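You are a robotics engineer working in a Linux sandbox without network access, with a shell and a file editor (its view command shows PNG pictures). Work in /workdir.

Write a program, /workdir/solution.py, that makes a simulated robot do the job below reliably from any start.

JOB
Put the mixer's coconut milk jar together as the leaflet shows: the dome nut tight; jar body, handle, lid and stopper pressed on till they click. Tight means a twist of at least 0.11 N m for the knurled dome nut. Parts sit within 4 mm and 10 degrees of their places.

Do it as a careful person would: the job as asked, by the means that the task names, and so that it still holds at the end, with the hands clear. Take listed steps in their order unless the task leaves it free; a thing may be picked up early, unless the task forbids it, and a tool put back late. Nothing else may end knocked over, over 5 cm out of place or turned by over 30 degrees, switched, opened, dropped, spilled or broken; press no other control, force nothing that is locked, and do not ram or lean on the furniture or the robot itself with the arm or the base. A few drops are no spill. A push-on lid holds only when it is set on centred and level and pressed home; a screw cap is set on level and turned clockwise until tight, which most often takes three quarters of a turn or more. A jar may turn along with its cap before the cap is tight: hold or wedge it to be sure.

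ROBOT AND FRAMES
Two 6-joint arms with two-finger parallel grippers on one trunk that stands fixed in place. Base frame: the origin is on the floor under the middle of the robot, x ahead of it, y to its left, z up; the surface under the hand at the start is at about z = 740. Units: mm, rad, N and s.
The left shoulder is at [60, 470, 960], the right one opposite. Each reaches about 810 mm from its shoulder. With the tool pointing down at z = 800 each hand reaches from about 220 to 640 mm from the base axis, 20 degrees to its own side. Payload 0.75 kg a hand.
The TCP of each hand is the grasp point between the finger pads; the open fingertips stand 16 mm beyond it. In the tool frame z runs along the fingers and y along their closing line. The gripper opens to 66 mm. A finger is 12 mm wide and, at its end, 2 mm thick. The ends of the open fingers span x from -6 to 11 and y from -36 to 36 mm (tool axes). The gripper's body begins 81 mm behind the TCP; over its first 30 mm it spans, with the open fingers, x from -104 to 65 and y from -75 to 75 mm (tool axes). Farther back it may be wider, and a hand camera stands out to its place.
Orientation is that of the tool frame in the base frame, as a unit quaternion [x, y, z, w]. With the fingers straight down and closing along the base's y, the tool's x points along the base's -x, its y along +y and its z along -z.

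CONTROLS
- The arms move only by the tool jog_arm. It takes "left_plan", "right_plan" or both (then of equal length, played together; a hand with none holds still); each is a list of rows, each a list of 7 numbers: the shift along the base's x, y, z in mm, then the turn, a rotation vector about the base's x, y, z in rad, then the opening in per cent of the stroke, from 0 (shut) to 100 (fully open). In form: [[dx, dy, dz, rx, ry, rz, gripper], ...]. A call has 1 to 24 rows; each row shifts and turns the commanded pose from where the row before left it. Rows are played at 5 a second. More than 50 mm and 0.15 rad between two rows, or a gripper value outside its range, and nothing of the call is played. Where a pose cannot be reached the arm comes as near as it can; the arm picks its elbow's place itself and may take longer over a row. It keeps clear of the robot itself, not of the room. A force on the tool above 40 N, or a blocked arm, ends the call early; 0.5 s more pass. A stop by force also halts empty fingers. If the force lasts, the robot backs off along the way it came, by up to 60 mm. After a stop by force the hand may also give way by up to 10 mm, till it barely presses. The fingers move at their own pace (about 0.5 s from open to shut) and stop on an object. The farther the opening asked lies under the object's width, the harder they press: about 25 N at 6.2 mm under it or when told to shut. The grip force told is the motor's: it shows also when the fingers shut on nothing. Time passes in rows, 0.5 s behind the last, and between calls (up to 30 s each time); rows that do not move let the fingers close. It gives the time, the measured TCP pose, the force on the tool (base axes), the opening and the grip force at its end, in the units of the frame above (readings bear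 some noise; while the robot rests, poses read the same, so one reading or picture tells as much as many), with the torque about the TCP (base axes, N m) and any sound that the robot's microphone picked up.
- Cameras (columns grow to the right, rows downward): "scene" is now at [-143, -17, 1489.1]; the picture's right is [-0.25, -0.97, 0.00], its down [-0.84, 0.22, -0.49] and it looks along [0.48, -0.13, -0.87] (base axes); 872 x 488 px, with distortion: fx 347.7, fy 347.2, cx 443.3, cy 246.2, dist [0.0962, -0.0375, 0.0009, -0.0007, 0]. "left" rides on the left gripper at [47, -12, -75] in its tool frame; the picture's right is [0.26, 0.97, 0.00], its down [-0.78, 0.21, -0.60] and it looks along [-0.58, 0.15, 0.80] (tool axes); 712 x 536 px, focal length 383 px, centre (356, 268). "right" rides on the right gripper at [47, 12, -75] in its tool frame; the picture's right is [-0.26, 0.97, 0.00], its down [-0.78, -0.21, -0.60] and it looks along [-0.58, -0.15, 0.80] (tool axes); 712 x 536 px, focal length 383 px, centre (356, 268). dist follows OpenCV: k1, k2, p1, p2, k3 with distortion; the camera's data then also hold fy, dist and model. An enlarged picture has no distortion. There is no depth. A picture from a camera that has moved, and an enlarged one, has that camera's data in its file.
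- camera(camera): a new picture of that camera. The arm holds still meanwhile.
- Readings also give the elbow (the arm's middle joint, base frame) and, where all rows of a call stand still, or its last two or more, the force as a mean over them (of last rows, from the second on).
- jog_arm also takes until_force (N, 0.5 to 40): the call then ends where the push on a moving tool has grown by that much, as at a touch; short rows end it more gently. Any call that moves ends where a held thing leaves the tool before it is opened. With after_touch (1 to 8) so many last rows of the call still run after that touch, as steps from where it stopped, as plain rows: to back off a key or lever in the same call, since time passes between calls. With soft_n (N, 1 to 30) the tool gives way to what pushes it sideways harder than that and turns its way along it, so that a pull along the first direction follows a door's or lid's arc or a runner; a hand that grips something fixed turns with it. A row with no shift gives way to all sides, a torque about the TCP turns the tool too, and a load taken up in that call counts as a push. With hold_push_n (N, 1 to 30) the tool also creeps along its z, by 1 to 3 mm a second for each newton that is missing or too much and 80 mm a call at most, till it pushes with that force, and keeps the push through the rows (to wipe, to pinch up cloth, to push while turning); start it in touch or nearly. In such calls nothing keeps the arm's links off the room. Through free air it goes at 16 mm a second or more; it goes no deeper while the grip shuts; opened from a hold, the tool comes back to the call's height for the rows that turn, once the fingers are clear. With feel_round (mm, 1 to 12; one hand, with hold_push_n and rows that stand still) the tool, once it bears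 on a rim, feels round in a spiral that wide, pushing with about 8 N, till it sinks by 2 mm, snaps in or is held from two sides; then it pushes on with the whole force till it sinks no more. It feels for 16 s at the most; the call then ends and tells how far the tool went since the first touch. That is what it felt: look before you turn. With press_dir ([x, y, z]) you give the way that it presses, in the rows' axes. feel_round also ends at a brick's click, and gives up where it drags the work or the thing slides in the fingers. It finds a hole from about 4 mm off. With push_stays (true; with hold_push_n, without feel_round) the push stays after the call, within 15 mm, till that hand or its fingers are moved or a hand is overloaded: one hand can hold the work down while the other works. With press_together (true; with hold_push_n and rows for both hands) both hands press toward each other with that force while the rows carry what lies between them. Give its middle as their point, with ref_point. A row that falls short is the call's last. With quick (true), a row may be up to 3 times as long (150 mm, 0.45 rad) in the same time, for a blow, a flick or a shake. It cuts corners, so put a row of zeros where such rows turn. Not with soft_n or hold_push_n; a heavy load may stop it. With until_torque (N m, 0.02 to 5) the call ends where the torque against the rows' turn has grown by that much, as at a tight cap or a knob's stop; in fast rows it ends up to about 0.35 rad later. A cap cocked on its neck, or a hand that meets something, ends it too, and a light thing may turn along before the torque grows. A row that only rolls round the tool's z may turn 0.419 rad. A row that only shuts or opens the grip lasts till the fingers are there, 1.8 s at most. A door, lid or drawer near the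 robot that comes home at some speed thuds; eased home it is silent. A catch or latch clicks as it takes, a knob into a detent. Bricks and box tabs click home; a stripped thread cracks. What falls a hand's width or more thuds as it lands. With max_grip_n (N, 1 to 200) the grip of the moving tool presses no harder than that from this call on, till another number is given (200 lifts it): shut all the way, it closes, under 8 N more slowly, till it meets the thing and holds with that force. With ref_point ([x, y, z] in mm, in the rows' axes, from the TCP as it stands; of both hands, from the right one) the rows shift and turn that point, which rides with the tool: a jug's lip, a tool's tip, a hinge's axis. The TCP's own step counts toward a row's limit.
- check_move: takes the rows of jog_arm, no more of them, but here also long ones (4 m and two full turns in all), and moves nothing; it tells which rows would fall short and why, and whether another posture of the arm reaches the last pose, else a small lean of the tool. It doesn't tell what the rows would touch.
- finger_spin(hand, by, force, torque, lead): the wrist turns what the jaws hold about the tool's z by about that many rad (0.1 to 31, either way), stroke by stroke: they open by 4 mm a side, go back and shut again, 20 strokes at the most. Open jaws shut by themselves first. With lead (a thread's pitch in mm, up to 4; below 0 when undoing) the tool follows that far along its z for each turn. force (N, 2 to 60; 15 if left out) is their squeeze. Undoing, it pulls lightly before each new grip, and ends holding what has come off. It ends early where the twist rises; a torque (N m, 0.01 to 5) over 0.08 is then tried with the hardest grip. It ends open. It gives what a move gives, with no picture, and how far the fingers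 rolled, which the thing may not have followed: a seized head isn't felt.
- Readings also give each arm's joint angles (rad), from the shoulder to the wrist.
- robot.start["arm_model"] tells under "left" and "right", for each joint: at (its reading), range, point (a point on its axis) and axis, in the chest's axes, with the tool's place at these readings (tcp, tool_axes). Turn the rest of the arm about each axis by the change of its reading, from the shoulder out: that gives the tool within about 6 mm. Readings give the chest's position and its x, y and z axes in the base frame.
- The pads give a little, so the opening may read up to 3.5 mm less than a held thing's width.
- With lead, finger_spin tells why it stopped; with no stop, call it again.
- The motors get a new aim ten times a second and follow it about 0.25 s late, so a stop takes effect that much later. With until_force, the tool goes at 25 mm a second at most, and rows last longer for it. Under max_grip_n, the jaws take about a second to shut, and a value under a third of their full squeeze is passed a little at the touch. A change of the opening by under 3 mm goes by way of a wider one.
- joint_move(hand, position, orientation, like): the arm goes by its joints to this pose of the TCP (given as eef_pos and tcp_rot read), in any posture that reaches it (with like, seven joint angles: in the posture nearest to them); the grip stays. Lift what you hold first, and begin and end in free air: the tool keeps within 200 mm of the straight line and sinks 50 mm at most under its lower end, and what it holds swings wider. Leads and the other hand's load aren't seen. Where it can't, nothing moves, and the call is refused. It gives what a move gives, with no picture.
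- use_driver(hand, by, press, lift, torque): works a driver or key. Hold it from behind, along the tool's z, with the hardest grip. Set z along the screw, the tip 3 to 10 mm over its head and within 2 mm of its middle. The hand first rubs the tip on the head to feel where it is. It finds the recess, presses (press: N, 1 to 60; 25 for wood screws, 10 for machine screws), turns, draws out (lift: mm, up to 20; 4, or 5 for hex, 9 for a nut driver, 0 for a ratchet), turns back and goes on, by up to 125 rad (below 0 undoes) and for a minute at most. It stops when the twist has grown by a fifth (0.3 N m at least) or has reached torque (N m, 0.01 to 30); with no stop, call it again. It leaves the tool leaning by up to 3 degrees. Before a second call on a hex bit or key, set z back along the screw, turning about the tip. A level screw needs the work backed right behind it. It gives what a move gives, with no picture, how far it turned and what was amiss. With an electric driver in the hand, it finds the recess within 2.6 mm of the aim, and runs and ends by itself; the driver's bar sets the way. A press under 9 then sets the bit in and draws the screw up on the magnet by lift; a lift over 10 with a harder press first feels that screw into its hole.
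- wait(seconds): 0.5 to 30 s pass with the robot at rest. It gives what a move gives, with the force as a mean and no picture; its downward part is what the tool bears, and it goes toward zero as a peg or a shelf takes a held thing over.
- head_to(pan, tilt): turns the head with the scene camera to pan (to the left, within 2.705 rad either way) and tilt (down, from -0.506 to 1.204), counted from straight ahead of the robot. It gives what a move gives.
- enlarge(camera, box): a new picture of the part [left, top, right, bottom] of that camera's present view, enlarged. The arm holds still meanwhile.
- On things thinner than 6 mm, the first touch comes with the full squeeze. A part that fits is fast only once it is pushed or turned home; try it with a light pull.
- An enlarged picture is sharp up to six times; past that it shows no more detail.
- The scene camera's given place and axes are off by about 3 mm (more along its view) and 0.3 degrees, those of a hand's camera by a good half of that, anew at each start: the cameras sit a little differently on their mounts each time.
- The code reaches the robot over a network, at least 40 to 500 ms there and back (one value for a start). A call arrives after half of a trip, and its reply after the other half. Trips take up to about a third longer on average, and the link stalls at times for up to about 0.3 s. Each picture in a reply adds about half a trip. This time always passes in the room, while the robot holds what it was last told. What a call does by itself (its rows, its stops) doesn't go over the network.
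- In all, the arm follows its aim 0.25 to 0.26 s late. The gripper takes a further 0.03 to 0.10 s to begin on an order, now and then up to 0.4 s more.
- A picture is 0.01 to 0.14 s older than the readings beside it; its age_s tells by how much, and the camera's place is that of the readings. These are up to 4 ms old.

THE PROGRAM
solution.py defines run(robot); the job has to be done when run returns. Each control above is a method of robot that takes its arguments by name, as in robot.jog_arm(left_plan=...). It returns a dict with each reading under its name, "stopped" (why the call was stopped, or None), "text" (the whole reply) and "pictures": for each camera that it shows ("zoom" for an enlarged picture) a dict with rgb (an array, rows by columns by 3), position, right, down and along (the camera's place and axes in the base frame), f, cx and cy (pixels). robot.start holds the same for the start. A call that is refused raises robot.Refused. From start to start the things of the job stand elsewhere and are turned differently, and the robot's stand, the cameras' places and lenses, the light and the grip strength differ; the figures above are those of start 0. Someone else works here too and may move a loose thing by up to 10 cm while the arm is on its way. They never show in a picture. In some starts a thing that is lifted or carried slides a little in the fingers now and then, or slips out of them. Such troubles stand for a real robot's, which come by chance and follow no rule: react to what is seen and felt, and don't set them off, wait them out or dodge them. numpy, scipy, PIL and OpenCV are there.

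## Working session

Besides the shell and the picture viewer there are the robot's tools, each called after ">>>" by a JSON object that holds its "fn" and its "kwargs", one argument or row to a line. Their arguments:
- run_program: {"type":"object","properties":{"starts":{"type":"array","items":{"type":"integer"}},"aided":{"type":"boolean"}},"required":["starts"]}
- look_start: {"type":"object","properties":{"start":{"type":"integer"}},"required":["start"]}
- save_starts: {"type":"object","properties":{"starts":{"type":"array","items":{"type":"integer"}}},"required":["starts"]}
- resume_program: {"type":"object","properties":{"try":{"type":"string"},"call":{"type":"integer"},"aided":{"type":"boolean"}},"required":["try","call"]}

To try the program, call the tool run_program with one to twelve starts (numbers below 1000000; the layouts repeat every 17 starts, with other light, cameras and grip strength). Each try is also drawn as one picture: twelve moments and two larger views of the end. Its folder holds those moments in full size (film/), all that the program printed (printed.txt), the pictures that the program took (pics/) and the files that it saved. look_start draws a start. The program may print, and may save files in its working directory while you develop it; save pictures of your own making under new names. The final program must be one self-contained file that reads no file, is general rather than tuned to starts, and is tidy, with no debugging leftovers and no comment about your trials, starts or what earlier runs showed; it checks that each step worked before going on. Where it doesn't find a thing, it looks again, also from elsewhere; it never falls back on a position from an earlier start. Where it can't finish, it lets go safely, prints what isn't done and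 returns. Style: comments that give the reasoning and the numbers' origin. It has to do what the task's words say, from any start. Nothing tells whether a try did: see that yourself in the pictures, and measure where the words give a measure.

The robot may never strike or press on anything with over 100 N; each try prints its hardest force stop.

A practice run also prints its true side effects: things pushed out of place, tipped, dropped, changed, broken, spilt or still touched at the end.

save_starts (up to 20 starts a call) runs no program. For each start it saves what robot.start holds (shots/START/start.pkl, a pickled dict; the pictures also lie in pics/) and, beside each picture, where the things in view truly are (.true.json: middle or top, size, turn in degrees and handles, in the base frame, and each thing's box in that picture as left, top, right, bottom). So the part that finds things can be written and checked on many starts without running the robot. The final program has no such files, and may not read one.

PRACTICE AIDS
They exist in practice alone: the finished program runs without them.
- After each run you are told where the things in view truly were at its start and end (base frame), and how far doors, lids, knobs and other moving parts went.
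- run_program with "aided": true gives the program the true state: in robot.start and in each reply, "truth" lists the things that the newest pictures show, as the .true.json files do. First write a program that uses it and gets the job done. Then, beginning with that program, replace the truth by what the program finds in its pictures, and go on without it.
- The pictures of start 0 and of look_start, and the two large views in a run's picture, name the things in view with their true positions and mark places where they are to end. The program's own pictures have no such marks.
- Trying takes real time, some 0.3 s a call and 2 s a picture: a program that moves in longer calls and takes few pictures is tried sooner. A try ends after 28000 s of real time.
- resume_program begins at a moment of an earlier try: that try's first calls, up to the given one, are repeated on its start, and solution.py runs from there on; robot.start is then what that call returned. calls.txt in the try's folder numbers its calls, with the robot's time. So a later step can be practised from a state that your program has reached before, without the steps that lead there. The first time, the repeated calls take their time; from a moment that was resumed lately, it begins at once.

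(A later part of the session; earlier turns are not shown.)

```bash
cd /workdir; grep -v '^  L' runs/054_start70/log.txt | sed 's/TRUE//; s/  */ /g; s/\[ /[/g' | cut -c1-330 | head -70
```

```text
 TURN body 114
SURVEY L1 #12 foot [360. -83. 779.] y74 t0; bush [308. -267. 764.] y-88 t0; four-a [312. -397. 763.] y-88 t0; spacer [372. -264. 763.] y-88 t0; two-ar [392. -394. 763.] y-88 t0; nut [470. -160. 750.] y-0 t0; gasket [535. -419. 757.] y0 t1; sleeve [500. 346. 795.] y8 t11; body [554. 107. 805.] y117 t0; handle [486. -5. 755.] y-22
 INSPECT L3 #17 5s foot [361. -82. 779.] y75 t0 -> [361. -82. 779.] y75 t0 r foot [361, -80, 779] y-106.0 t0
 PLAN foot 6.4s cost 7.0 (r 93 0>0 [327. -36.])
 TOOK w6.7 q [1.02 0.73 1.32 -0.04 1.12 0.15] inhand [1. -0.6 0.4 0.3 0.1 0.4] [361. -84. 800.] y74 t1 r foot [361, -82, 801] y-106.0 t0
 INSPECT L10 #43 4s foot [328. -35. 779.] y89 t0 -> [328. -35. 779.] y89 t0 r foot [327, -34, 779] y-91.0 t0
===== bush #43 t72
[cp bush call 43]
 PLAN bush 7.6s cost 9.0 (r 647 0>0 [328. -35.])
 TOOK w24.1 q [0.7 0.29 2.18 -0.04 0.68 -0.14] inhand [0.5 -1.5 -1.9 0.6 0.6 0.1] [309. -266. 790.] y-137 t1 l bush [309, -265, 791] y-88.0 t1
 INJECT drop [341. -131. 841.] y-137 t0 rows 7 12
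 #58 heard: thud [array([-4.4, -9. , 1.3])]
 after l bush [340, -128, 744] y-67.0 t0
SETBACK #60 injected drop of bush @ ['fit_part', 'put_on', 'fetch']
RECOVER #60
SURVEY L15 #67 foot [327. -36. 779.] y88 t0; bush [340. -130. 745.] y0 t0; four-a [312. -396. 763.] y-88 t0; spacer [372. -263. 763.] y-88 t0; two-ar [392. -393. 763.] y-88 t0; nut [471. -152. 750.] y-0 t0; gasket [534. -418. 756.] y-1 t1; sleeve [500. 346. 795.] y8 t11; body [557. 107. 803.] y115 t1; handle [489. -5. 752.] y-16
===== bush #67 t102
 INSPECT L17 #72 1s bush [341. -132. 744.] y0 t0 -> [339. -129. 744.] y0 t0 l bush [340, -128, 744] y-67.0 t0
 PLAN bush 3.1s cost 8.7 (r 297 0>0 [326. -35.])
 #86 STOP stopped in row 1 (right hand): the force on the tool passed its limit at 40 N (the readings are from after the stop); the commanded pose is now the measured one
SETBACK #87 the right arm was stopped: stopped in row 1 (right hand): the force on the tool passed its limit at 40 N (the readings are from after the stop); the commanded pose is now the measured one @ ['fit_part', 'put_on', 'fetch', 'take', 'grip', 'play']
RECOVER #87
SURVEY L21 #97 foot [327. -36. 779.] y88 t0; bush [340. -129. 744.] y57 t0; four-a [312. -395. 763.] y-88 t0; spacer [372. -263. 763.] y-88 t0; two-ar [392. -392. 763.] y-88 t0; nut [471. -151. 750.] y-0 t0; gasket [534. -417. 756.] y-2 t1; sleeve [500. 346. 796.] y8 t12; body [557. 107. 803.] y115 t1; handle [486. -5. 755.] y-1
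===== bush #97 t138
 INSPECT L23 #102 5s bush [340. -130. 744.] y57 t0 -> [339. -128. 745.] y57 t0 l bush [340, -128, 744] y-69.0 t0
 PLAN bush 9.8s cost 8.7 (r 717 0>0 [326. -35.])
 #115 STOP stopped in row 1 (right hand): the force on the tool passed its limit at 40 N (the readings are from after the stop); the commanded pose is now the measured one
SETBACK #116 the right arm was stopped: stopped in row 1 (right hand): the force on the tool passed its limit at 40 N (the readings are from after the stop); the commanded pose is now the measured one @ ['fit_part', 'put_on', 'fetch', 'take', 'grip', 'play']
RECOVER #116
SURVEY L27 #126 foot [327. -35. 779.] y88 t0; bush [340. -129. 744.] y-122 t0; four-a [312. -395. 763.] y-88 t0; spacer [372. -262. 763.] y-88 t0; two-ar [392. -392. 763.] y-88 t0; nut [471. -151. 750.] y0 t0; gasket [534. -417. 756.] y-3 t1; sleeve [500. 346. 796.] y9 t12; body [557. 108. 803.] y115 t1; handle [485. -5. 756.] y
===== bush #126 t172
 INSPECT L29 #131 2s bush [340. -128. 744.] y-122 t0 -> [339. -128. 744.] y-122 t0 l bush [341, -128, 744] y-70.0 t0
 PLAN bush 7.6s cost 8.7 (r 717 0>0 [327. -35.])
 #144 STOP stopped in row 1 (right hand): the force on the tool passed its limit at 40 N (the readings are from after the stop); the commanded pose is now the measured one
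SETBACK #145 the right arm was stopped: stopped in row 1 (right hand): the force on the tool passed its limit at 40 N (the readings are from after the stop); the commanded pose is now the measured one @ ['fit_part', 'put_on', 'fetch', 'take', 'grip', 'play']
RECOVER #145
SURVEY L33 #155 foot [327. -35. 779.] y88 t0; bush [342. -129. 744.] y-115 t0; four-a [312. -394. 763.] y-88 t0; spacer [372. -262. 763.] y-88 t0; two-ar [392. -391. 763.] y-88 t0; nut [471. -150. 750.] y0 t0; gasket [534. -416. 756.] y-3 t1; sleeve [499. 346. 796.] y8 t12; body [557. 108. 803.] y115 t1; handle [485. -5. 756.] y
===== bush #155 t207
 INSPECT L35 #160 2s bush [342. -128. 744.] y-115 t0 -> [341. -128. 744.] y-115 t0 l bush [343, -128, 744] y-63.0 t0
 PLAN bush 3.5s cost 8.7 (r 297 0>0 [327. -34.])
 TOOK w22.1 q [0.9 0.6 1.64 -0.04 0.92 -0.81] inhand [0.1 -1.3 0.6 -2.7 -0.7 -0.1] [346. -127. 781.] y62 t3 l bush [345, -127, 781] y-65.0 t3
 INSERT q [1.05 0.73 1.2 -0.09 1.26 0.21]
[cp in_bush call 178]
 MISFIT 0.4
 DONE r foot [326, -36, 779] y-91.0 t0 | l bush [326, -36, 778] y-113.0 t0
===== four-armed beater #210 t261
[cp four call 210]
 PLAN four-armed beater 0.6s cost 8.6 (r 12 0>0 [328. -37.])
 TOOK w26.2 q [0.31 0.17 2.38 -0.04 0.61 -0.61] inhand [-0.9 -1.2 -1.3 0.1 0.9 -0.6] [316. -393. 788.] y-87 t0 beater [317, -393, 789] y-87.0 t1
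 INSERT q [1.03 0.69 1.27 -0.02 1.2 -1.4 ]
[cp in_four call 225]
 MISFIT 0.6
 DONE r foot [327, -36, 779] y-91.0 t0 | beater [327, -35, 787] y1.0 t0
===== spacer #249 t296
[cp spac call 249]
 PLAN spacer 5.4s cost 8.5 (r 752 0>0 [328. -36.])
 TOOK w17.1 q [0.59 0.42 1.96 -0.04 0.79 -0.07] inhand [0. -1.2 -0.7 0.4 -0.4 0.2] [371. -265. 785.] y167 t1 spacer [372, -265, 786] y-81.0 t1
 INSERT q [1.02 0.68 1.27 -0.03 1.2 1.71]
[cp in_spac call 263]
 RECONSIDER spacer 1.1mm 7.2d
SETBACK #267 the foot is not where it was @ ['fit_part', 'put_on', 'insert', 'watch', 'expect']
RECOVER #267
SURVEY L63 #274 foot [332. -25. 779.] y88 t0; two-ar [335. -234. 744.] y57 t0; nut NONE; gasket [443. -313. 744.] y0 t0; sleeve [501. 345. 796.] y9 t12; body [558. 107. 803.] y117 t2; handle [489. -4. 754.] y-20 t58; lid [362. 206. 767.] y-0 t0; stoppe [626. -104. 756.] y-0 t0; small NONE; large [440. 178. 788.] y-90 t0; leafle 
===== spacer #274 t326
 PLAN spacer 4.9s cost 8.7 (r 752 3>7 [332. -25.])
 INSERT q [0.99 0.67 1.29 0.06 1.12 1.67]
[cp in_spac call 275]
 MISFIT 0.7
 DONE r foot [331, -22, 779] y-92.0 t0 | spacer [332, -21, 795] y-160.0 t0
===== two-armed beater #309 t376
```

```bash
cd /workdir/dev; cat s42_parts.py s45_scene.py
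```

```text
# ---------------------------------------------------------------------------
# The parts, each in its own frame: z up as it sits in the jar, origin in the
# middle of its underside. All sizes were measured in the cameras' pictures.
# ---------------------------------------------------------------------------
def beater(arms):
    """A hub with a square hole, and wire loops that point at the hole's sides."""
    hub = ring(STEEL, 3.8, 9.25, 0, 8)
    hub.crease[[0, 3]] = False
    loop = [(8.2, -3.1)] + [(24.1 + 4.2 * np.cos(a), 4.2 * np.sin(a)) for a in np.linspace(-90, 90, 5) * DEG] + [(8.2, 3.1)]
    wires = []
    for k in range(arms):
        corners = np.c_[loop, np.full(len(loop), 4.0)] @ rot(EZ * 2 * np.pi * k / arms).T
        wires += [wire(STEEL, a, b, 1.5) for a, b in zip(corners, corners[1:])]
    return [hub] + wires


def peg(at, radius):
    return Lathe(BROWN, [(0, 12), (8.3, 12), (8.3, 19), (radius, 19), (radius, 27), (0, 27)], at)


PEGS = {"bush": (-75, -100), "spacer": (-75, -35), "four-armed beater": (55, -100), "two-armed beater": (55, -20)}
BOARD_TOP, PEG_SHOULDER = 12.0, 19.0
SHAPES = {
    "foot": [Lathe(BLUE, [(0, 0), (51.8, 0), (54.7, 30), (54.7, 46), (48.7, 46), (47.2, 44.5), (47.2, 30), (0, 30)]),
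             ring(STEEL, 0, 37, 30, 30.8), ring(STEEL, 0, 10.6, 30.8, 33.5),
             box(STEEL, (-3.4, 3.4), (-3.4, 3.4), (33.5, 66.3)),
             Lathe(STEEL, [(0, 66.3), (2.9, 66.3), (2.9, 77), (1.9, 78), (0, 78)])]
    + [box(BLUE, (48, 66), (-7.7, 7.7), (12.6, 29.3), 2, k * np.pi / 2) for k in range(4)],
    "bush": [Lathe(BLACK, [(6.3, 0), (12, 0), (12.5, 0.5), (12.5, 8.5), (12, 9), (6.3, 9), (5.8, 8.5), (5.8, 0.5)])],
    "four-armed beater": beater(4),
    "spacer": [ring(BRASS, 5.4, 9.35, 0, 8)],
    "two-armed beater": beater(2),
    "nut": [Lathe(STEEL, [(0, 12), (3.9, 12), (3.9, 0), (11.8, 0), (11.8, 1.5), (12.4, 1.5), (12.4, 13.7), (12.1, 13.7),
                          (11, 18), (6, 19.4), (0, 20)])],
    "gasket": [ring(RED, 39.2, 46.2, 0, 8)],
    "sleeve": [ring(WHITE, 34, 37.2, 88.4, 98), ring(STEEL, 35.5, 36.5, 9.6, 88.4), ring(WHITE, 34, 37.2, 0, 9.6)],
    "body": [Lathe(STEEL, [(43.4, 0), (45.8, 0), (59.3, 103.8), (58.3, 105), (57, 105)]),
             box(BLUE, (56, 65), (-10.7, 10.7), (66.1, 85.7), 0.5), box(BLUE, (75.8, 79.3), (-10.7, 10.7), (66.1, 85.7), 0.5),
             box(BLUE, (60, 79.3), (-10.7, -7.3), (66.1, 85.7), 0.5), box(BLUE, (60, 79.3), (7.3, 10.7), (66.1, 85.7), 0.5)],
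    "handle": [box(BLUE, (35.7, 51.2), (-10.6, 10.6), (7, 86), 4.4), box(WHITE, (34, 52), (-10.7, 10.7), (0, 7.7), 2),
               box(BLUE, (0, 45), (-9.8, 9.8), (72.4, 86), 3.6), box(BLUE, (1, 11), (-7.1, 7.1), (54.5, 73.6), 0.5)],
    "lid": [Lathe(WHITE, [(13.3, 0), (55, 0), (55, 8.7), (61, 8.7), (61, 11.8), (18.8, 12.8), (13.3, 12.8)]),
            ring(BLUE, 13.3, 18.8, 12.8, 30)],
    "stopper": [Lathe(WHITE, [(0, 0), (11, 0), (13, 2.5), (13, 10.4), (19, 10.4), (19, 14), (17, 16.2), (9.8, 16.2),
                              (9.8, 30.5), (8.3, 32), (0, 32)])],
    "small board": [box(WOOD, (-120, 120), (-150, 150), (0, BOARD_TOP), 2.7)]
    + [peg(at, 2.8 if "beater" in name else 4) for name, at in PEGS.items()],
    "large board": [box(WOOD, (-135, 135), (-150, 150), (0, BOARD_TOP), 2.7),
                    box(BROWN, (44.6, 70.6), (-97.9, -72.9), (BOARD_TOP, 96), 0.5)],
    "leaflet": [Hull(WHITE, [(x, y + d, z) for x in (-210, 210) for y, z in ((0, 0), (122, 265)) for d in (0, 1)])],
}
FURNITURE = ("large board", "small board", "leaflet")
# The turn about z after which a part looks the same; the others are round.
PERIODS = {"foot": np.pi / 2, "four-armed beater": np.pi / 2, "two-armed beater": np.pi,
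           "body": 2 * np.pi, "handle": 2 * np.pi, **dict.fromkeys(FURNITURE, 2 * np.pi)}
# Besides upright, a part can rest on these faces of its hull: the direction in it that then points up.
RESTS = {"bush": [EX], "spacer": [EX], "nut": [EX, -EZ], "sleeve": [EX], "body": [(0, 1, 0.13), -EZ],
         "lid": [-EZ, (0.4, 0, -0.92)], "stopper": [(0.86, 0, -0.51), (0.79, 0, 0.61), -EZ],
         "handle": [EY, -EY, (0.86, 0, 0.51), -EX, -EZ]}
# Those of its rests on which a part is steady enough to be set down for a new grip.
SET_DOWN = {"nut": [EZ, EX], "stopper": [EZ, (0.79, 0, 0.61), (0.86, 0, -0.51)], "handle": [EY, -EY, (0.86, 0, 0.51)],
            "sleeve": [EZ, EX], "body": [EZ, (0, 1, 0.13), (0, -1, 0.13)]}


def finger(side):
    """One finger in the tool frame, shut: a wedge-shaped blade and the boss it hangs from."""
    blade = [(x, y, 16.7) for x in (8.6, -1.7) for y in (0, 0.5)]
    blade += [(-28.6, 7.3, -60), (22, 4.7, -45), (-20, 28, -60), (20.5, 28.7, -45)]
    boss = [(19.3 + 11.7 * np.cos(a), y, -55 + 11.7 * np.sin(a)) for a in np.arange(0, 121, 30) * DEG for y in (7, 25)]
    boss += [(x, y, -75) for x in (31, -5) for y in (9, 25)]
    return [Hull(FINGER, np.array(corners) * [1, side, 1]) for corners in (blade, boss)]


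FINGERS = {side: finger(side) for side in (1, -1)}
# The rail, motor, bracket, camera and wrist in the tool frame, measured in the head camera's pictures.
HAND_BOXES = (((-20, 22), (-75, 75), (-104, -81)), ((-44, 20), (-22, 22), (-137, -104)), ((-118, -44), (-27, 27), (-146, -104)),
              ((22, 65), (-26, 26), (-98, -72)), ((-36, 36), (-36, 36), (-228, -137)))


class Part(Thing):
    """A thing on the table, with a cloud of surface points and the covariance of its pose."""

    def __init__(self, name):
        super().__init__(name, SHAPES[name])
        surfaces = [solid.surface(8 if solid.radius > 100 else 3) for solid in self.solids]
        self.points, self.normals = (np.vstack(column) for column in zip(*surfaces))
        self.materials = np.concatenate([np.full(len(p), s.material) for s, (p, _) in zip(self.solids, surfaces)])
        self.middle = (self.points.min(axis=0) + self.points.max(axis=0)) / 2
        self.radius = float(np.linalg.norm(self.points - self.middle, axis=1).max())
        self.period = PERIODS.get(name, 0)
        self.ups = [EZ] + [unit(up) for up in RESTS.get(name, [])]
        # refuted are places where it seemed to be from afar, but was not.
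        self.spread, self.refuted = None, []
        # With fewer of its edges agreeing than this it is not there. The nut's knurl mirrors the ground.
        self.least_share = 0.2 if name == "nut" else 0.35

    def centre(self):
        return apply(self.world(), self.middle)

    def cloud(self):
        return apply(self.world(), self.points)


# ---------------------------------------------------------------------------
# The scene: what lies where. A thing is searched for in two stages: its
# surface is laid over the picture's colours at many poses, and the best few of
# those are fitted to the edges, which decide.
# ---------------------------------------------------------------------------
class Colours:
    """For each material and pixel of a picture: how much the pixel speaks for (+1) or against (-1) it."""

    def __init__(self, picture, wide=None):
        """wide is the whole view of the same camera, where picture is a close-up."""
        self.picture, self.shrink = picture, max(1, round(picture.f / 700))
        features = cv2.resize(picture.features, None, fx=1 / self.shrink, fy=1 / self.shrink, interpolation=cv2.INTER_AREA)
        # The table's green sets the white balance; nothing else is short of both red and blue.
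        samples = cv2.GaussianBlur((wide or picture).features, (0, 0), 1.5)[::3, ::3].reshape(-1, 3)
        samples = samples[(samples[:, 1] < -0.07) & (samples[:, 2] < 0.02) & (samples[:, 1] + samples[:, 2] < -0.22)]
        features = cv2.GaussianBlur(features, (0, 0), 0.8) - (np.median(samples, axis=0) if len(samples) > 100 else [1.9, -0.2, -0.13])
        self.like = np.array([np.exp(-0.5 * np.sum(((features - c) / s) ** 2, axis=2), dtype=np.float32)
                              for c, s in zip(COLOURS, COLOUR_SPREADS)])
        green = cv2.morphologyEx((self.like[GREEN] > 0.3).astype(np.uint8), cv2.MORPH_OPEN, np.ones((7, 7)))
        self.table = np.full_like(green, wide is not None)
        if green.any():
            cv2.fillConvexPoly(self.table, cv2.convexHull(cv2.findNonZero(green)), 1)
        self.board, self.explained = np.zeros_like(green), np.zeros_like(green)

    def pixels(self, points):
        """Row and column of each point, and whether it falls in the picture."""
        pixels = np.round((self.picture.pixel_of(points) + 0.5) / self.shrink - 0.5).astype(np.int32)
        kept = np.clip(pixels, 0, np.array(self.table.shape[::-1]) - 1)
        return kept[..., 1], kept[..., 0], np.all(kept == pixels, axis=-1)

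    def explain(self, thing):
        """A thing has been found: its pixels are no evidence for another."""
        for solid in thing.solids:
            points = apply(thing.world(), solid.surface(4 if solid.radius < 100 else 8)[0])
            points = points[apply(inv(self.picture.camera.pose), points)[:, 2] > 30]
            pixels = (self.picture.pixel_of(points) / self.shrink).astype(np.int32)
            if thing.name in ("gasket", "foot"):
                # Something may lie inside these.
                cv2.polylines(self.explained, list(pixels[:, None].repeat(2, axis=1)), False, 1, 3)
            elif len(pixels):
                cv2.fillConvexPoly(self.board if solid.material == WOOD else self.explained, cv2.convexHull(pixels), 1)

    def weigh(self):
        ground = np.where(self.board > 0, self.like[WOOD], self.like[GREEN])
        gains = (self.like - ground - 0.03) / (self.like + ground + 0.03)
        # Steel may mirror the ground, and other things lie on the boards.
        gains[STEEL] = np.maximum(gains[STEEL], np.where(ground < 0.05, 0.3, -0.15) - self.like[[BLUE, RED]].sum(axis=0))
        gains[WOOD] = np.maximum(gains[WOOD], 0.3 - 3 * ground).clip(-1)
        self.gains = np.where((self.explained > 0) | (self.table == 0), -0.05, gains).astype(np.float32)
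        self.clutter = (self.like[[GREEN, WOOD]].max(axis=0) < 0.05) & (self.explained == 0)


# Large and plain things come first: what they explain cannot mislead the search for the others.
SEARCH_ORDER = ("leaflet", "large board", "small board", "foot", "lid", "gasket", "sleeve", "body", "handle", *PEGS, "stopper", "nut")
# The front and the top of the robot's own deck, as check_move tells them, and 25 mm for the error of the arms' readings.
DECK_X, DECK_Z = 168.0 + 25, 862.0 + 25


class Scene:
    def __init__(self):
        self.parts = {name: Part(name) for name in SHAPES}
        self.boards = [self.parts["large board"], self.parts["small board"]]
        # The x of the table's near edge, and the y of its right and left ends. A wall may stand just beyond the right one.
        self.edge, self.ends = None, (-np.inf, np.inf)

    def __getitem__(self, name):
        return self.parts[name]

    def known(self):
        return [part for part in self.parts.values() if all(carrier.pose is not None for carrier in part.carriers())]

    def group(self, part):
        """A part and those that have been put on it."""
        return [part] + [other for other in self.parts.values() if other.rides_with is part]

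    def ground(self, points, margin=0.0):
        """The height of the table, of the deck or of a board (grown by margin) under each point."""
        level = np.where(points[..., 0] < DECK_X, DECK_Z, TABLE_Z)
        for board in self.boards:
            if board.pose is not None:
                local = np.abs(apply(inv(board.pose), points)[..., :2])
                level[np.all(local < board.points[:, :2].max(axis=0) + margin, axis=-1)] = TABLE_Z + BOARD_TOP
        return level

    def rest(self, part, eye):
        """One view tells a thing's distance poorly: slide it along the line of sight till it touches the ground."""
        sight = unit(part.centre() - eye)
        slides = np.arange(-40, 40, 0.25)
        cloud = part.cloud()
        low = cloud[cloud[:, 2] < cloud[:, 2].min() + BOARD_TOP + 1]
        slid = low[::len(low) // 300 + 1] + slides[:, None, None] * sight
        gap = (slid[..., 2] - self.ground(slid, -2)).min(axis=1)
        part.pose = shifted(part.pose, sight * slides[np.argmax(gap < 0.1) if gap.min() < 0.1 else -1])

    def proposals(self, part, colours, up):
        """The poses, best first, at which a thing resting this way up covers pixels of its own colours."""
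        picture, eye, gains = colours.picture, colours.picture.camera.pose[:3, 3], colours.gains
        group = self.group(part)
        frames = [np.eye(4)] + [rider.pose for rider in group[1:]]
        points = np.vstack([apply(T, p.points) for T, p in zip(frames, group)])
        normals = np.vstack([p.normals @ T[:3, :3].T for T, p in zip(frames, group)])
        materials = np.concatenate([p.materials for p in group])
        areas = np.linalg.norm(normals, axis=1)
        picks = np.random.default_rng(0).choice(len(points), 360, p=areas / areas.sum())
        stride = float(np.clip(part.radius / 9, 3, 16))
        spots = np.stack(np.meshgrid(np.arange(180, 900, stride), np.arange(-840, 560, stride), TABLE_Z), axis=-1).reshape(-1, 3)
        spots[:, 2] = TABLE_Z if part.name in FURNITURE else self.ground(spots)
        # Only spots near some pixels of the thing's main colour are worth trying.
        signs = cv2.morphologyEx((gains[np.bincount(materials, areas).argmax()] > 0.4).astype(np.uint8), cv2.MORPH_OPEN, np.ones((3, 3)))
        off_sign = np.minimum(cv2.distanceTransform(1 - signs, cv2.DIST_L2, 3), 1e4) * colours.shrink / picture.f
        R = turn_between(up, EZ)
        spots[:, 2] += R[2] @ part.middle - (points @ R[2]).min()
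        rows, columns, inside = colours.pixels(spots)
        spots = spots[(inside | (part.name == "leaflet")) & (
            off_sign[rows, columns] * np.linalg.norm(spots - eye, axis=1) < part.radius * (0.9 if part.name == "gasket" else 0.4))]
        period, found = max(p.period for p in group) if abs(up[2]) == 1 else 2 * np.pi, []
        # A thing must also end where it should: there is ground all round it, or in front of the leaflet.
        sideways, circle = unit(np.cross(spots - eye, EZ)), turns(EZ, np.arange(24) * 15 * DEG)[:, :, 0]
        halo = 1.2 * part.radius * (circle[:, :1] * sideways[:, None] + circle[:, 1:2] * unit(np.cross(spots - eye, sideways))[:, None])
        apron = np.array([(x, y, 0) for x in np.linspace(-200, 200, 12) for y in (-12, -30)]) - part.middle
        yaws = np.arange(0, max(period, 1e-3) * (len(spots) > 0), (6 if part.name in FURNITURE else 15) * DEG)
        # The leaflet leans away from its reader.
        for yaw in yaws[np.sin(yaws) < 0] if part.name == "leaflet" else yaws:
            R = rot(EZ * yaw) @ turn_between(up, EZ)
            facing = unit(eye - spots) @ (unit(normals[picks]) @ R.T).T
            seen = np.flatnonzero(facing.max(axis=0) > 0.1)
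            weights = np.maximum(facing[:, seen[:160]], 0) * len(seen) / len(seen[:160]) / len(picks)
            rows, columns, inside = colours.pixels(spots[:, None] + (points[picks[seen[:160]]] - part.middle) @ R.T)
            merits = np.sum(weights * inside * gains[materials[picks[seen[:160]]], rows, columns], axis=1)
            if part not in self.boards:
                rows, columns, _ = colours.pixels(spots[:, None] + (apron @ R.T if part.name == "leaflet" else halo))
                merits *= (1 - 0.9 * colours.clutter[rows, columns].mean(axis=1)) ** 2
            for _ in range(4):
                best = merits.argmax()
                found.append((merits[best], pose(spots[best] - R @ part.middle, R)))
                merits[np.linalg.norm(spots - spots[best], axis=1) < 0.5 * part.radius] = -1
        chosen = []
        for merit, T in sorted(found, key=lambda pair: -pair[0]):
            if merit > 0 and len(chosen) < 6 and not any(self._alike(part, T, other) for _, other in chosen):
                chosen.append((merit, T))
        return chosen

    @staticmethod
    def _alike(part, A, B):
        turn = norm(step_between(A, B)[3:]) if part.period else angle_between(A[:3, 2], B[:3, 2])
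        return norm(apply(A, part.middle) - apply(B, part.middle)) < 0.5 * part.radius and turn < 35 * DEG

    @staticmethod
    def turned(part, candidates, Rs):
        """The candidates, each turned about the part's middle in all these ways."""
        return [(merit, pose(apply(T, part.middle)) @ pose(R=R @ T[:3, :3]) @ pose(-part.middle)) for merit, T in candidates for R in Rs]

    def refine(self, part, picture, others, within, resting=True):
        """Fit a thing that is within so many mm of its pose; tells the share of its edges that agree."""
        eye, group = picture.camera.pose[:3, 3], self.group(part)
        scale, reach = picture.f / norm(part.centre() - eye), min(within / 1.5, 14)
        level = part.name in FURNITURE or not resting
        shift, _ = best_shift(picture, group, others, within * scale)
        part.pose = shifted(part.pose, picture.point_at(picture.pixel_of(part.centre()) + shift, part.centre()[2]) - part.centre())
        for widths in ((0.7 * reach, 0.5 * reach), (0.4 * reach, 0.25 * reach, 2 / scale)):
            sight = unit(part.centre() - eye)
            prior = spread((reach, reach, 0.01 if level else reach), (0.01, 0.01, 10) if level else (7, 7, 20))
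            if not level:
                prior[:3, :3] -= (reach ** 2 - 2.0 ** 2) * np.outer(sight, sight)
            shares, _ = fit([picture], group, others, {part: (part.pose, prior)}, np.maximum(np.array(widths) * scale, 2.5))
            if not level:
                self.rest(part, eye)
        return overall(shares)

    def find_turn(self, part, pictures, hands, proof=-np.inf):
        """Lugs and socket are small beside the round rest: try all turns, judged by their edges alone.

        Tells whether it turned the part, which it does only for a merit of more than proof edge points.
        """
        start, results = part.pose, []
        marked = [member for member in self.group(part) if member.period]
        marks, rounds = ([Thing(member.name, [solid for solid in member.solids if isinstance(solid, kind)], np.eye(4), member)
                          for member in marked] for kind in (Hull, Lathe))
        hiding = rounds + list(hands) + [other for other in self.known() if other not in marked]
        period = max(member.period for member in marked)
        for yaw in np.arange(0, period, 3 * DEG):
            part.pose = start @ pose(R=rot(EZ * yaw))
            shares = agreement([Edges(picture, marks, hiding, 4.0) for picture in pictures], marks, 2.0)
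            merit = sum((share - 0.4) * count for share, count in shares.values())
            # The present turn gets a lead of three edge points.
            results.append((merit if yaw else max(merit + 3, proof), -abs(wrap(yaw, period)), yaw))
        part.pose = start @ pose(R=rot(EZ * wrap(max(results)[2], period)))
        return max(results)[2] != 0

    def search(self, part, colours, second=None, hands=()):
        """Find a thing anywhere in a picture; a second one from elsewhere helps to judge. Its pose is None if it is not there."""
        colours.weigh()
        picture, believed, part.pose = colours.picture, part.pose, None
        others, (upright, *lying) = self.known() + list(hands), [self.proposals(part, colours, up) for up in part.ups]
        candidates = upright + [candidate for found in lying for candidate in found[:3]]
        top = max([merit for merit, _ in candidates], default=1)
        candidates = upright[:1] + [(merit, T) for merit, T in candidates[len(upright[:1]):] if merit > 0.4 * top]
        # The colours hardly tell which way round a board lies, or a steel part on its side.
        if part in self.boards:
            candidates += self.turned(part, upright[:2], [rot(EZ * np.pi)])
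        if part.name == "leaflet":
            candidates += self.turned(part, upright[:1], turns(EZ, np.array([-12, -6, 6, 12]) * DEG))
        if part.name in ("sleeve", "body") or part.name == "nut" and second is not None:
            candidates += self.turned(part, lying[0][:1], turns(EZ, np.arange(1, 8 if part.name == "sleeve" else 16) * 22.5 * DEG))
        # With its foot half on a board, a tall thing leans by up to 15 degrees.
        if part.name in ("sleeve", "body"):
            standing = upright[:1] + ([] if believed is None else [(top, pose(believed[:3, 3], rot(EZ * yaw_of(believed))))])
            candidates += self.turned(part, standing, [rot(heading(way * DEG) * 12 * DEG) for way in range(0, 360, 72)])
        camera, results = (second or picture).camera, []
        eye = camera.pose
        for merit, part.pose in candidates + [(top, believed)] * (believed is not None):
            if part.pose is not believed or second is None:
                # The body's wall mirrors the ground, which leads its colour proposals astray.
                share = self.refine(part, picture, others, max(part.radius * (0.5 if part.name == "body" else 0.25), 6))
            if second is not None:
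                # The two cameras may disagree by some millimetres on where they are.
                priors = {part: (part.pose, spread(5, 7)), second.camera: (eye, spread(2, 0.01))}
                share = overall(fit([picture, second], self.group(part), others, priors, (30, 20, 14, 9, 6, 4, 3))[0])
            if not any(norm(part.centre() - spot) < 10 for spot in part.refuted):
                # From afar, some parts look much the same upside down; upright is likelier.
                hunch = 0.3 * merit / top + 0.15 * (part.pose[2, 2] > 0.8)
                results.append((share + hunch * (1 if second is None else 0.1), share, part.pose, camera.pose))
            camera.pose = eye
        _, share, T, eye = max(results, key=lambda result: result[0], default=(0, 0, None, None))
        part.pose = None
        # From close by, even the nut shows over a quarter of its edges.
        if share > max(part.least_share, 0.26 * (second is not None)):
            part.pose, camera.pose = T, eye
            self.settle(part, picture.camera.pose[:3, 3], 7 if second is None else 2.5)
            if part.name in ("foot", "body"):
                self.find_turn(part, [picture] + [second] * (second is not None), hands)

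    def settle(self, part, eye, doubt=7.0):
        """Set how sure a pose is: to doubt degrees, and as many mm in depth. A thing that lies nearly flat on level ground lies quite flat."""
        part.spread, sight = spread(3, doubt), unit(part.centre() - eye)
        part.spread[:3, :3] += doubt ** 2 * np.outer(sight, sight)
        up = max(part.ups, key=lambda direction: part.pose[2, :3] @ direction)
        cloud = part.cloud()
        low = cloud[cloud[:, 2] < cloud[:, 2].min() + 9]
        ground = np.r_[self.ground(low, 6), self.ground(low, -6)]
        if part.name in FURNITURE:
            part.spread = spread((3, 3, 0.1), (0.05, 0.05, 2))
        elif np.abs(up).max() == 1 and part.pose[2, :3] @ up > np.cos(6 * DEG) and np.ptp(ground) == 0 and low[:, 2].min() < ground[0] + 12:
            R = turn_between(part.pose[:3, :3] @ up, EZ) @ part.pose[:3, :3]
            part.pose = pose(part.centre() - R @ part.middle, R)
            part.pose[2, 3] += ground[0] - part.cloud()[:, 2].min()
            part.spread = spread((3, 3, 0.2), (0.2, 0.2, 6))

    def is_pegged(self, part):
        board = self["small board"]
        return (part.name in PEGS and part.pose is not None and board.pose is not None
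                and norm(apply(board.pose, [*PEGS[part.name], PEG_SHOULDER]) - part.pose[:3, 3]) < 8 and part.pose[2, 2] > 0.95)

    def on_peg(self, part, picture):
        """Is one of the small parts on its peg? Its pose is set accordingly."""
        board = self["small board"]
        if board.pose is not None:
            part.pose = board.pose @ pose([*PEGS[part.name], PEG_SHOULDER])
            part.spread = spread((2, 2, 0.2), (0.5, 0.5, 6))
            # The peg itself must not pass for the part, so the colour has to fit, too.
            if self.refine(part, picture, self.known(), 3.0, resting=False) > part.least_share:
                return True
        part.pose = None
        return False

    def survey(self, picture):
        """Check all loose things against a picture of the table, and search for those that are not where they were."""
        colours, line = Colours(picture), np.array([(x, 0, TABLE_Z) for x in range(230, 400, 2)])
        # The table's front face is green, too, and makes it seem 12 mm nearer.
        self.edge = line[colours.table[colours.pixels(line)[:2]].argmax(), 0] + 12
        line = np.array([(480, y, TABLE_Z) for y in range(-900, 600, 4)])
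        rows, columns, inside = colours.pixels(line)
        along = line[inside & (colours.table[rows, columns] > 0), 1]
        self.ends = along.min(initial=-400), along.max(initial=200)
        loose = [self[name] for name in SEARCH_ORDER if self[name].rides_with is None]
        for part in loose:
            if part.pose is not None:
                if self.refine(part, picture, self.known(), 10.0, resting=False) > part.least_share + 0.1:
                    for member in self.group(part):
                        colours.explain(member)
                else:
                    part.pose = None
        for part in (part for part in loose if part.pose is None):
            if part.name not in PEGS or not self.on_peg(part, picture):
                self.search(part, colours)
            for member in self.group(part) if part.pose is not None else []:
                colours.explain(member)
```

```bash
cd /workdir/dev; cat s50_arm.py s55_link.py; cd /workdir;  sed -n '/===== spacer #249/,/SURVEY/p' runs/054_start70/log.txt | sed 's/TRUE//; s/  */ /g; s/\[ /[/g' | cut -c1-250 | head -24; ls runs/054_start70 | grep -v look; ls runs/054_start70/film
```

```text
# ---------------------------------------------------------------------------
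# An arm: where its hand truly is, and how to get it somewhere despite friction.
# ---------------------------------------------------------------------------
STROKE = 66.0
# The middle of the fingertips, in the tool frame.
PAD = np.array([3.0, 0.0, 16.7])
# Each joint is a spring (N mm/rad) between its command and its link. Gravity
# pulls it past the command, by so many rad for each mm of the hand's lever, and
# it only starts once the command leads by its lost motion, which grows with
# that lever, too. All were fitted to moves between random postures.
STIFFNESS = np.array([43, 265, 227, 10.4, 37, 10.4]) * 1e3
SAG = np.array([0, 40, 28, 90, 70, 0]) * 1e-6
LOST_MOTION, LOST_MOTION_PER_MM = np.array([4, 2, 9, 2.5, 2, 5.5]) * 1e-3, np.array([0, 25, 0, 0, 0, 0]) * 1e-6
# The hand camera's nominal place and axes in the tool frame, from the robot's description.
MOUNTS = {name: pose((47.2, 12.5 * s, -75), Rotation.from_matrix(
    [[-0.2563 * s, -0.7758, -0.5765], [0.9666, -0.206 * s, -0.1526 * s], [0, -0.5964, 0.8027]]).as_matrix())
    for name, s in SIDE.items()}


class Arm:
    # The reading's error has a lasting part, as if each joint were misread, and
    # a passing part that belongs to one posture. Pictures tell about both.
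    LASTING = np.diag(np.array([0.015, 0.015, 0.015, 0.045, 0.045, 0.045]) ** 2)
    PASSING = spread(2.0, 0.6)

    def __init__(self, link, name):
        self.link, self.name, self.side = link, name, SIDE[name]
        self.camera, self.mount = Thing(name + " camera", []), MOUNTS[name]
        self.fingers = [Thing("finger", FINGERS[side], rides_with=self.camera) for side in (1, -1)]
        self.housing = Thing("hand", [box(FINGER, *spans) for spans in HAND_BOXES], inv(self.mount), self.camera)
        self.forearm = Thing("forearm", [box(FINGER, (-22, 22), (-22, 22), (-FOREARM, 20))])
        self.error = np.zeros(12)
        self.error_spread = block_diag(self.LASTING, self.PASSING)
        self.command, self.bias = None, np.zeros(6)
        # hold is the Move under way while the hand holds a part.
        self.opening, self.hold, self.q = STROKE, None, None

    def take_readings(self, reply):
        q = np.array(reply[self.name + "_joint angles"])[[0, 1, 3, 4, 5, 6]]
        # The position is told more finely than the joint angles are.
        q[:3] += np.linalg.lstsq(jacobian(self.side, q)[:3, :3],
                                 reply[self.name + "_eef_pos"] - forward(self.side, q)[:3, 3], rcond=0.02)[0]
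        if self.q is not None:
            kept = np.exp(-np.abs(q - self.q).sum() / 3)
            fade = np.diag(np.r_[np.ones(6), np.full(6, kept)])
            self.error = fade @ self.error
            self.error_spread = fade @ self.error_spread @ fade + block_diag(np.zeros((6, 6)), (1 - kept ** 2) * self.PASSING)
        self.q, self.width = q, reply[self.name + "_grip_width"]
        self.force, self.torque = np.array(reply[self.name + "_contact_force"]), np.array(reply[self.name + "_wrist_torque"])
        self.update()

    def update(self):
        T, axes, points = chain(self.side, self.q + self.error[:6])
        self.tool, along = moved(T, self.error[6:]), self.side * axes[3]
        self.camera.pose = self.tool @ self.mount
        self.forearm.pose = pose(points[3], np.c_[np.cross(axes[2], along), axes[2], along])
        for side, finger_ in zip((1, -1), self.fingers):
            finger_.pose = inv(self.mount) @ pose(EY * side * self.width / 2)

    def solids(self):
        return self.fingers + [self.housing, self.forearm]

    def calibrate(self, data):
        """The camera sits a little off its nominal place: the open finger blades in a picture tell by how much."""
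        camera = Thing("mount", [], self.mount)
        blades = [Thing("blade", FINGERS[side][:1], pose(EY * side * self.width / 2)) for side in (1, -1)]
        fit([Picture(data, camera)], blades, blades, {camera: (self.mount, spread(1.5, 0.12))}, (20, 12, 7, 4, 3))
        self.mount = camera.pose
        self.update()

    def camera_prior(self):
        H = self._sensitivity()
        return self.camera.pose, H @ self.error_spread @ H.T + spread(0.2, 0.1)

    def _sensitivity(self):
        return lever(self.tool[:3, :3] @ self.mount[:3, 3]) @ np.c_[jacobian(self.side, self.q), np.eye(6)]

    def learn(self, prior, covariance):
        """Take over the camera pose that a fit from this prior has left, as a Kalman filter would."""
        gain = self.error_spread @ self._sensitivity().T @ np.linalg.inv(prior[1])
        seen = self.camera.pose
        self.error = self.error + gain @ step_between(prior[0], seen)
        self.error_spread = self.error_spread - gain @ (prior[1] - covariance) @ gain.T
        self.error[6:] = step_between(forward(self.side, self.q + self.error[:6]), seen @ inv(self.mount))
        self.update()

    def joints_for(self, tool):
        q = inverse(self.side, within_reach(self.side, moved(tool, -self.error[6:]))) - self.error[:6]
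        if not np.all((q > JOINT_LOW) & (q < JOINT_HIGH)):
            raise Setback("the %s arm cannot reach that far" % self.name)
        return q

    def command_for(self, q, way=0.0, push=(0, 0, 0)):
        """The pose to command so that the joints stand at q, on the verge of turning this way, and push so."""
        T, axes, points = chain(self.side, q)
        levers = np.sum(np.cross(T[:3, 3] - 110 * T[:3, 2] - points, -EZ) * axes, axis=1)
        strain = np.sum(np.cross(apply(T, PAD) - points, push) * axes, axis=1) / STIFFNESS
        lead = np.clip(way + strain / 0.002, -1, 1) * (LOST_MOTION + LOST_MOTION_PER_MM * np.abs(levers))
        return forward(self.side, q - SAG * levers + self.bias + lead + strain)

    def anchor(self):
        """Rows only shift the commanded pose, which cannot be read. A joint move sets it to a known one."""
        self.bias = np.zeros(6)
        command = self.command_for(self.q)
        self.link.call("joint_move", hand=self.name, position=command[:3, 3].tolist(), like=np.insert(self.q, 2, 0).tolist(),
                       orientation=Rotation.from_matrix(command[:3, :3]).as_quat().tolist())
        self.command = command

    def play(self, commands):
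        """Lead the commanded pose through these, a row for each or more where the robot's limits ask for it."""
        rows, before = [], self.command
        for command in commands:
            step = step_between(before, command)
            rolling = norm(command[:3, 2] - before[:3, 2]) + norm(step[:3]) < 1e-6
            count = int(max(norm(step[:3]) / 49, norm(step[3:]) / (0.41 if rolling else 0.148))) + 1
            rows += [step / count] * count
            before = command
        for first in range(0, len(rows), 24):
            plan = [row.tolist() + [100 * self.opening / STROKE] for row in rows[first:first + 24]]
            reply = self.link.call("jog_arm", **{self.name + "_plan": plan})
            if reply["stopped"] or "out of reach" in reply["text"]:
                self.anchor()
                raise Setback("the %s arm was stopped: %s" % (self.name, reply["stopped"] or "out of reach"))
        self.command = before

    def follow(self, path, free=True, push=(0, 0, 0)):
        """Go through these joint angles. Joints that have nowhere to go are held amid their lost motion.

        Half of what a move through free air misses by is made up in the next.
        """
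        q, way, commands = self.q, np.zeros(6), []
        for goal in path:
            q, way = goal, np.clip(way + (goal - q) / 0.002, -1, 1)
            commands.append(self.command_for(goal, way, push))
        self.play(commands)
        if free:
            self.bias += 0.5 * np.clip(q - self.q, -0.015, 0.015) * (np.abs(way) > 0.7)

    def line(self, goal, pace=40.0, free=True):
        """Go straight to a pose, by at most pace mm a row."""
        step = step_between(self.tool, goal)
        count = int(max(norm(step[:3]) / pace, norm(step[3:]) / 0.12)) + 1
        self.follow([self.joints_for(moved(self.tool, step * (k + 1) / count)) for k in range(count)], free)

    def nudge(self, point, shift, roll):
        """Move a point that rides with the tool sideways by a millimetre or two, and roll the tool.

        The wrist joints alone do it: they have hardly any lost motion.
        """
        J = jacobian(self.side, self.q + self.error[:6], point)
        step = np.linalg.solve(np.vstack([J[:2, 3:], self.tool[:3, 2] @ J[3:, 3:]]), np.r_[shift[:2], roll])
        self.follow([self.q + np.r_[0, 0, 0, step]])

    def press(self, way, start, force):
        """Bear on what the hand touches, from one force to another by 2 N a row."""
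        forces = np.linspace(start, force, int(abs(force - start) / 2) + 2)[1:]
        self.play([self.command_for(self.q, push=way * f) for f in forces])

    def roll(self, *stations, force=0.0):
        """Turn the last joint alone through these angles, while bearing down; tells the twist against it at the end."""
        stations = (self.q[5], *stations)
        angles = [angle for a, b in zip(stations, stations[1:]) for angle in np.linspace(a, b, int(abs(b - a) / 0.4) + 2)]
        # Over rows that stand still the reading is a mean.
        self.follow([np.r_[self.q[:5], angle] for angle in angles + angles[-1:] * 3], free=False, push=-EZ * force)
        return -self.torque @ self.tool[:3, 2]

    def grip(self, opening):
        self.opening = opening
        self.play([self.command_for(self.q)])

    def swing(self, start, end):
        """Joint angles from start to end, one set for each row. All joints turn evenly, so none meets a limit."""
        along = [forward(self.side, start + (end - start) * share) for share in np.linspace(0, 1, 9)]
        steps = np.array([step_between(a, b) for a, b in zip(along, along[1:])])
        count = int(8 * max(np.linalg.norm(steps[:, :3], axis=1).max() / 42, np.linalg.norm(steps[:, 3:], axis=1).max() / 0.135)) + 1
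        if np.abs(end - start).max() < 1e-6:
            return []
        # The first and last rows are half as long, to start and stop gently.
        return [start + (end - start) * min((k + 0.5) / count, 1) for k in range(count + 1)]


class Link:
    """The robot: passes calls on, keeps both arms' readings fresh and fetches pictures."""

    def __init__(self, robot):
        self.robot = robot
        self.arms = [Arm(self, name) for name in SIDE]
        for arm in self.arms:
            arm.take_readings(robot.start)
            arm.calibrate(robot.start["pictures"][arm.name])
        self.lenses = {arm.name: self._lens(robot.start["pictures"][arm.name]) for arm in self.arms}
        self.head = Thing("scene camera", [])
        # +1 for each catch that was heard to take, -1 for each that came loose.
        self.catches = []
        for arm in self.arms:
            arm.anchor()

    @staticmethod
    def _lens(data):
        return {"f": data["f"], "centre": np.array([data["cx"], data["cy"]]), "dist": data.get("dist", (0, 0)),
                "size": np.array(data["rgb"].shape[1::-1])}

    def call(self, control, **arguments):
        try:
            reply = getattr(self.robot, control)(**arguments)
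        except self.robot.Refused as refusal:
            raise Setback("the robot refused a call: %s" % refusal)
        heard = str(reply.get("heard"))
        self.catches += [1] * (heard.count("snap") + heard.count("click")) + [-1] * heard.count("pop")
        if "left_eef_pos" in reply:
            for arm in self.arms:
                arm.take_readings(reply)
        return reply

    def turn_head(self, pan, tilt):
        self.call("head_to", pan=pan, tilt=tilt)
        data = self.call("camera", camera="scene")["pictures"]["scene"]
        self.lenses["scene"], self.head.pose = self._lens(data), camera_pose(data)

    def _pixels(self, name, camera, points):
        lens, X = self.lenses[name], apply(inv(camera.pose), points)
        flat = X[:, :2] / np.maximum(X[:, 2:], 10)
        r2 = np.minimum(np.sum(flat ** 2, axis=1, keepdims=True), 1.5)
        pixels = lens["f"] * flat * (1 + lens["dist"][0] * r2 + lens["dist"][1] * r2 ** 2) + lens["centre"]
        return np.clip(pixels, 0, lens["size"])

    def _enlarged(self, name, middle, zoom):
        size = self.lenses[name]["size"]
        half = size / (2 * np.clip(zoom, 1, 6))
        middle = np.clip(middle, half, size - half)
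        corners = [int(round(v)) for v in np.r_[middle - half, middle + half]]
        return self.call("enlarge", camera=name, box=corners)["pictures"]["zoom"]

    def picture(self, arm):
        return Picture(self.call("camera", camera=arm.name)["pictures"][arm.name], arm.camera)

    def close_up(self, arm, points):
        """An enlarged picture that just shows the points: from an arm's camera, or else from the head."""
        name, camera = ("scene", self.head) if arm is None else (arm.name, arm.camera)
        pixels = self._pixels(name, camera, points)
        low, high = pixels.min(axis=0), pixels.max(axis=0)
        return Picture(self._enlarged(name, (low + high) / 2, (self.lenses[name]["size"] / (high - low + 1)).min()), camera)

    def mosaic(self, points, grid):
        """One large picture of the points from the head, pieced together from a grid of enlarged ones."""
        pixels = self._pixels("scene", self.head, points)
        low, cell = pixels.min(axis=0), np.ptp(pixels, axis=0) / grid
        zoom = (self.lenses["scene"]["size"] / (1.08 * cell)).min()
        tiles = [self._enlarged("scene", low + cell * (np.array(index) + 0.5), zoom) for index in np.ndindex(*grid)]
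        return Picture(stitched(tiles), self.head)


def stitched(tiles):
    """Enlarged pictures share one viewpoint and have no distortion, so they differ by scale and shift only."""
    f = min(tile["f"] for tile in tiles)
    corners = [(np.array([(0, 0), tile["rgb"].shape[1::-1]]) - [tile["cx"], tile["cy"]]) * f / tile["f"] for tile in tiles]
    centre = -np.min(corners, axis=(0, 1))
    width, height = (np.max(corners, axis=(0, 1)) + centre).astype(int)
    rgb = np.zeros((height, width, 3), np.uint8)
    for tile, (corner, _) in zip(tiles, corners):
        scale = f / tile["f"]
        warp = np.c_[np.eye(2) * scale, corner + centre + 0.5 * (scale - 1)]
        layer = cv2.warpAffine(tile["rgb"], warp, (width, height), flags=cv2.INTER_CUBIC, borderMode=cv2.BORDER_REPLICATE)
        covered = cv2.warpAffine(np.ones(tile["rgb"].shape[:2], np.uint8), warp, (width, height), flags=cv2.INTER_NEAREST)
        rgb[covered > 0] = layer[covered > 0]
    return {"rgb": rgb, "f": f, "cx": centre[0], "cy": centre[1]}


===== spacer #249 t296
[cp spac call 249]
 PLAN spacer 5.4s cost 8.5 (r 752 0>0 [328. -36.])
 L57 #252 r 2.4mm 0.5d | foot 0.79/17 1.0mm 0.6d | spacer 0.95/205 1.1mm 0.2d 
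 L58 #254 r 0.6mm 0.2d | spacer 0.98/44 0.4mm 0.0d 
 L59 #256 r 0.2mm 0.0d | spacer 0.97/55 0.1mm 0.0d 
 L60 #262 r 0.1mm 0.1d | spacer 0.57/289 1.1mm 0.5d 
 TOOK w17.1 q [0.59 0.42 1.96 -0.04 0.79 -0.07] inhand [0. -1.2 -0.7 0.4 -0.4 0.2] [371. -265. 785.] y167 t1 spacer [372, -265, 786] y-81.0 t1
 INSERT q [1.02 0.68 1.27 -0.03 1.2 1.71]
[cp in_spac call 263]
 L61 #265 r 0.3mm 0.1d | foot 0.11/246 1.1mm 0.7d | spacer 0.44/225 1.2mm 1.4d off [0.7 -0.6 41.5] rot [1.6 0.2 0. ] r foot [330, -23, 779] y-92.0 t0 | spacer [329, -34, 836] y-158.0 t1
 RECONSIDER spacer 1.1mm 7.2d
 L62 #267 r 0.2mm 0.0d | foot 0.11/248 0.7mm 1.1d | spacer 0.59/236 1.4mm 0.8d off [1.4 -2. 41.8] rot [-5.6 -1.7 0.1] r foot [330, -23, 779] y-92.0 t0 | spacer [329, -34, 836] y-158.0 t1
SETBACK #267 the foot is not where it was @ ['fit_part', 'put_on', 'insert', 'watch', 'expect']
RECOVER #267
SURVEY L63 #274 foot [332. -25. 779.] y88 t0; two-ar [335. -234. 744.] y57 t0; nut NONE; gasket [443. -313. 744.] y0 t0; sleeve [501. 345. 796.] y9 t12; body [558. 107. 803.] y117 t2; handle [489. -4. 754.] y-20 t58; lid [362. 206. 767.] y-0 t0; stop
calls.txt
cp_bush.pkl
cp_four.pkl
cp_in_bush.pkl
cp_in_four.pkl
cp_in_spac.pkl
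cp_spac.pkl
cp_two-.pkl
film
film.png
log.pkl
log.txt
pics
printed.txt
solution.py
00_0s.png
01_42s.png
02_68s.png
03_95s.png
04_119s.png
05_147s.png
06_182s.png
07_216s.png
08_254s.png
09_307s.png
10_410s.png
11_473s.png
```

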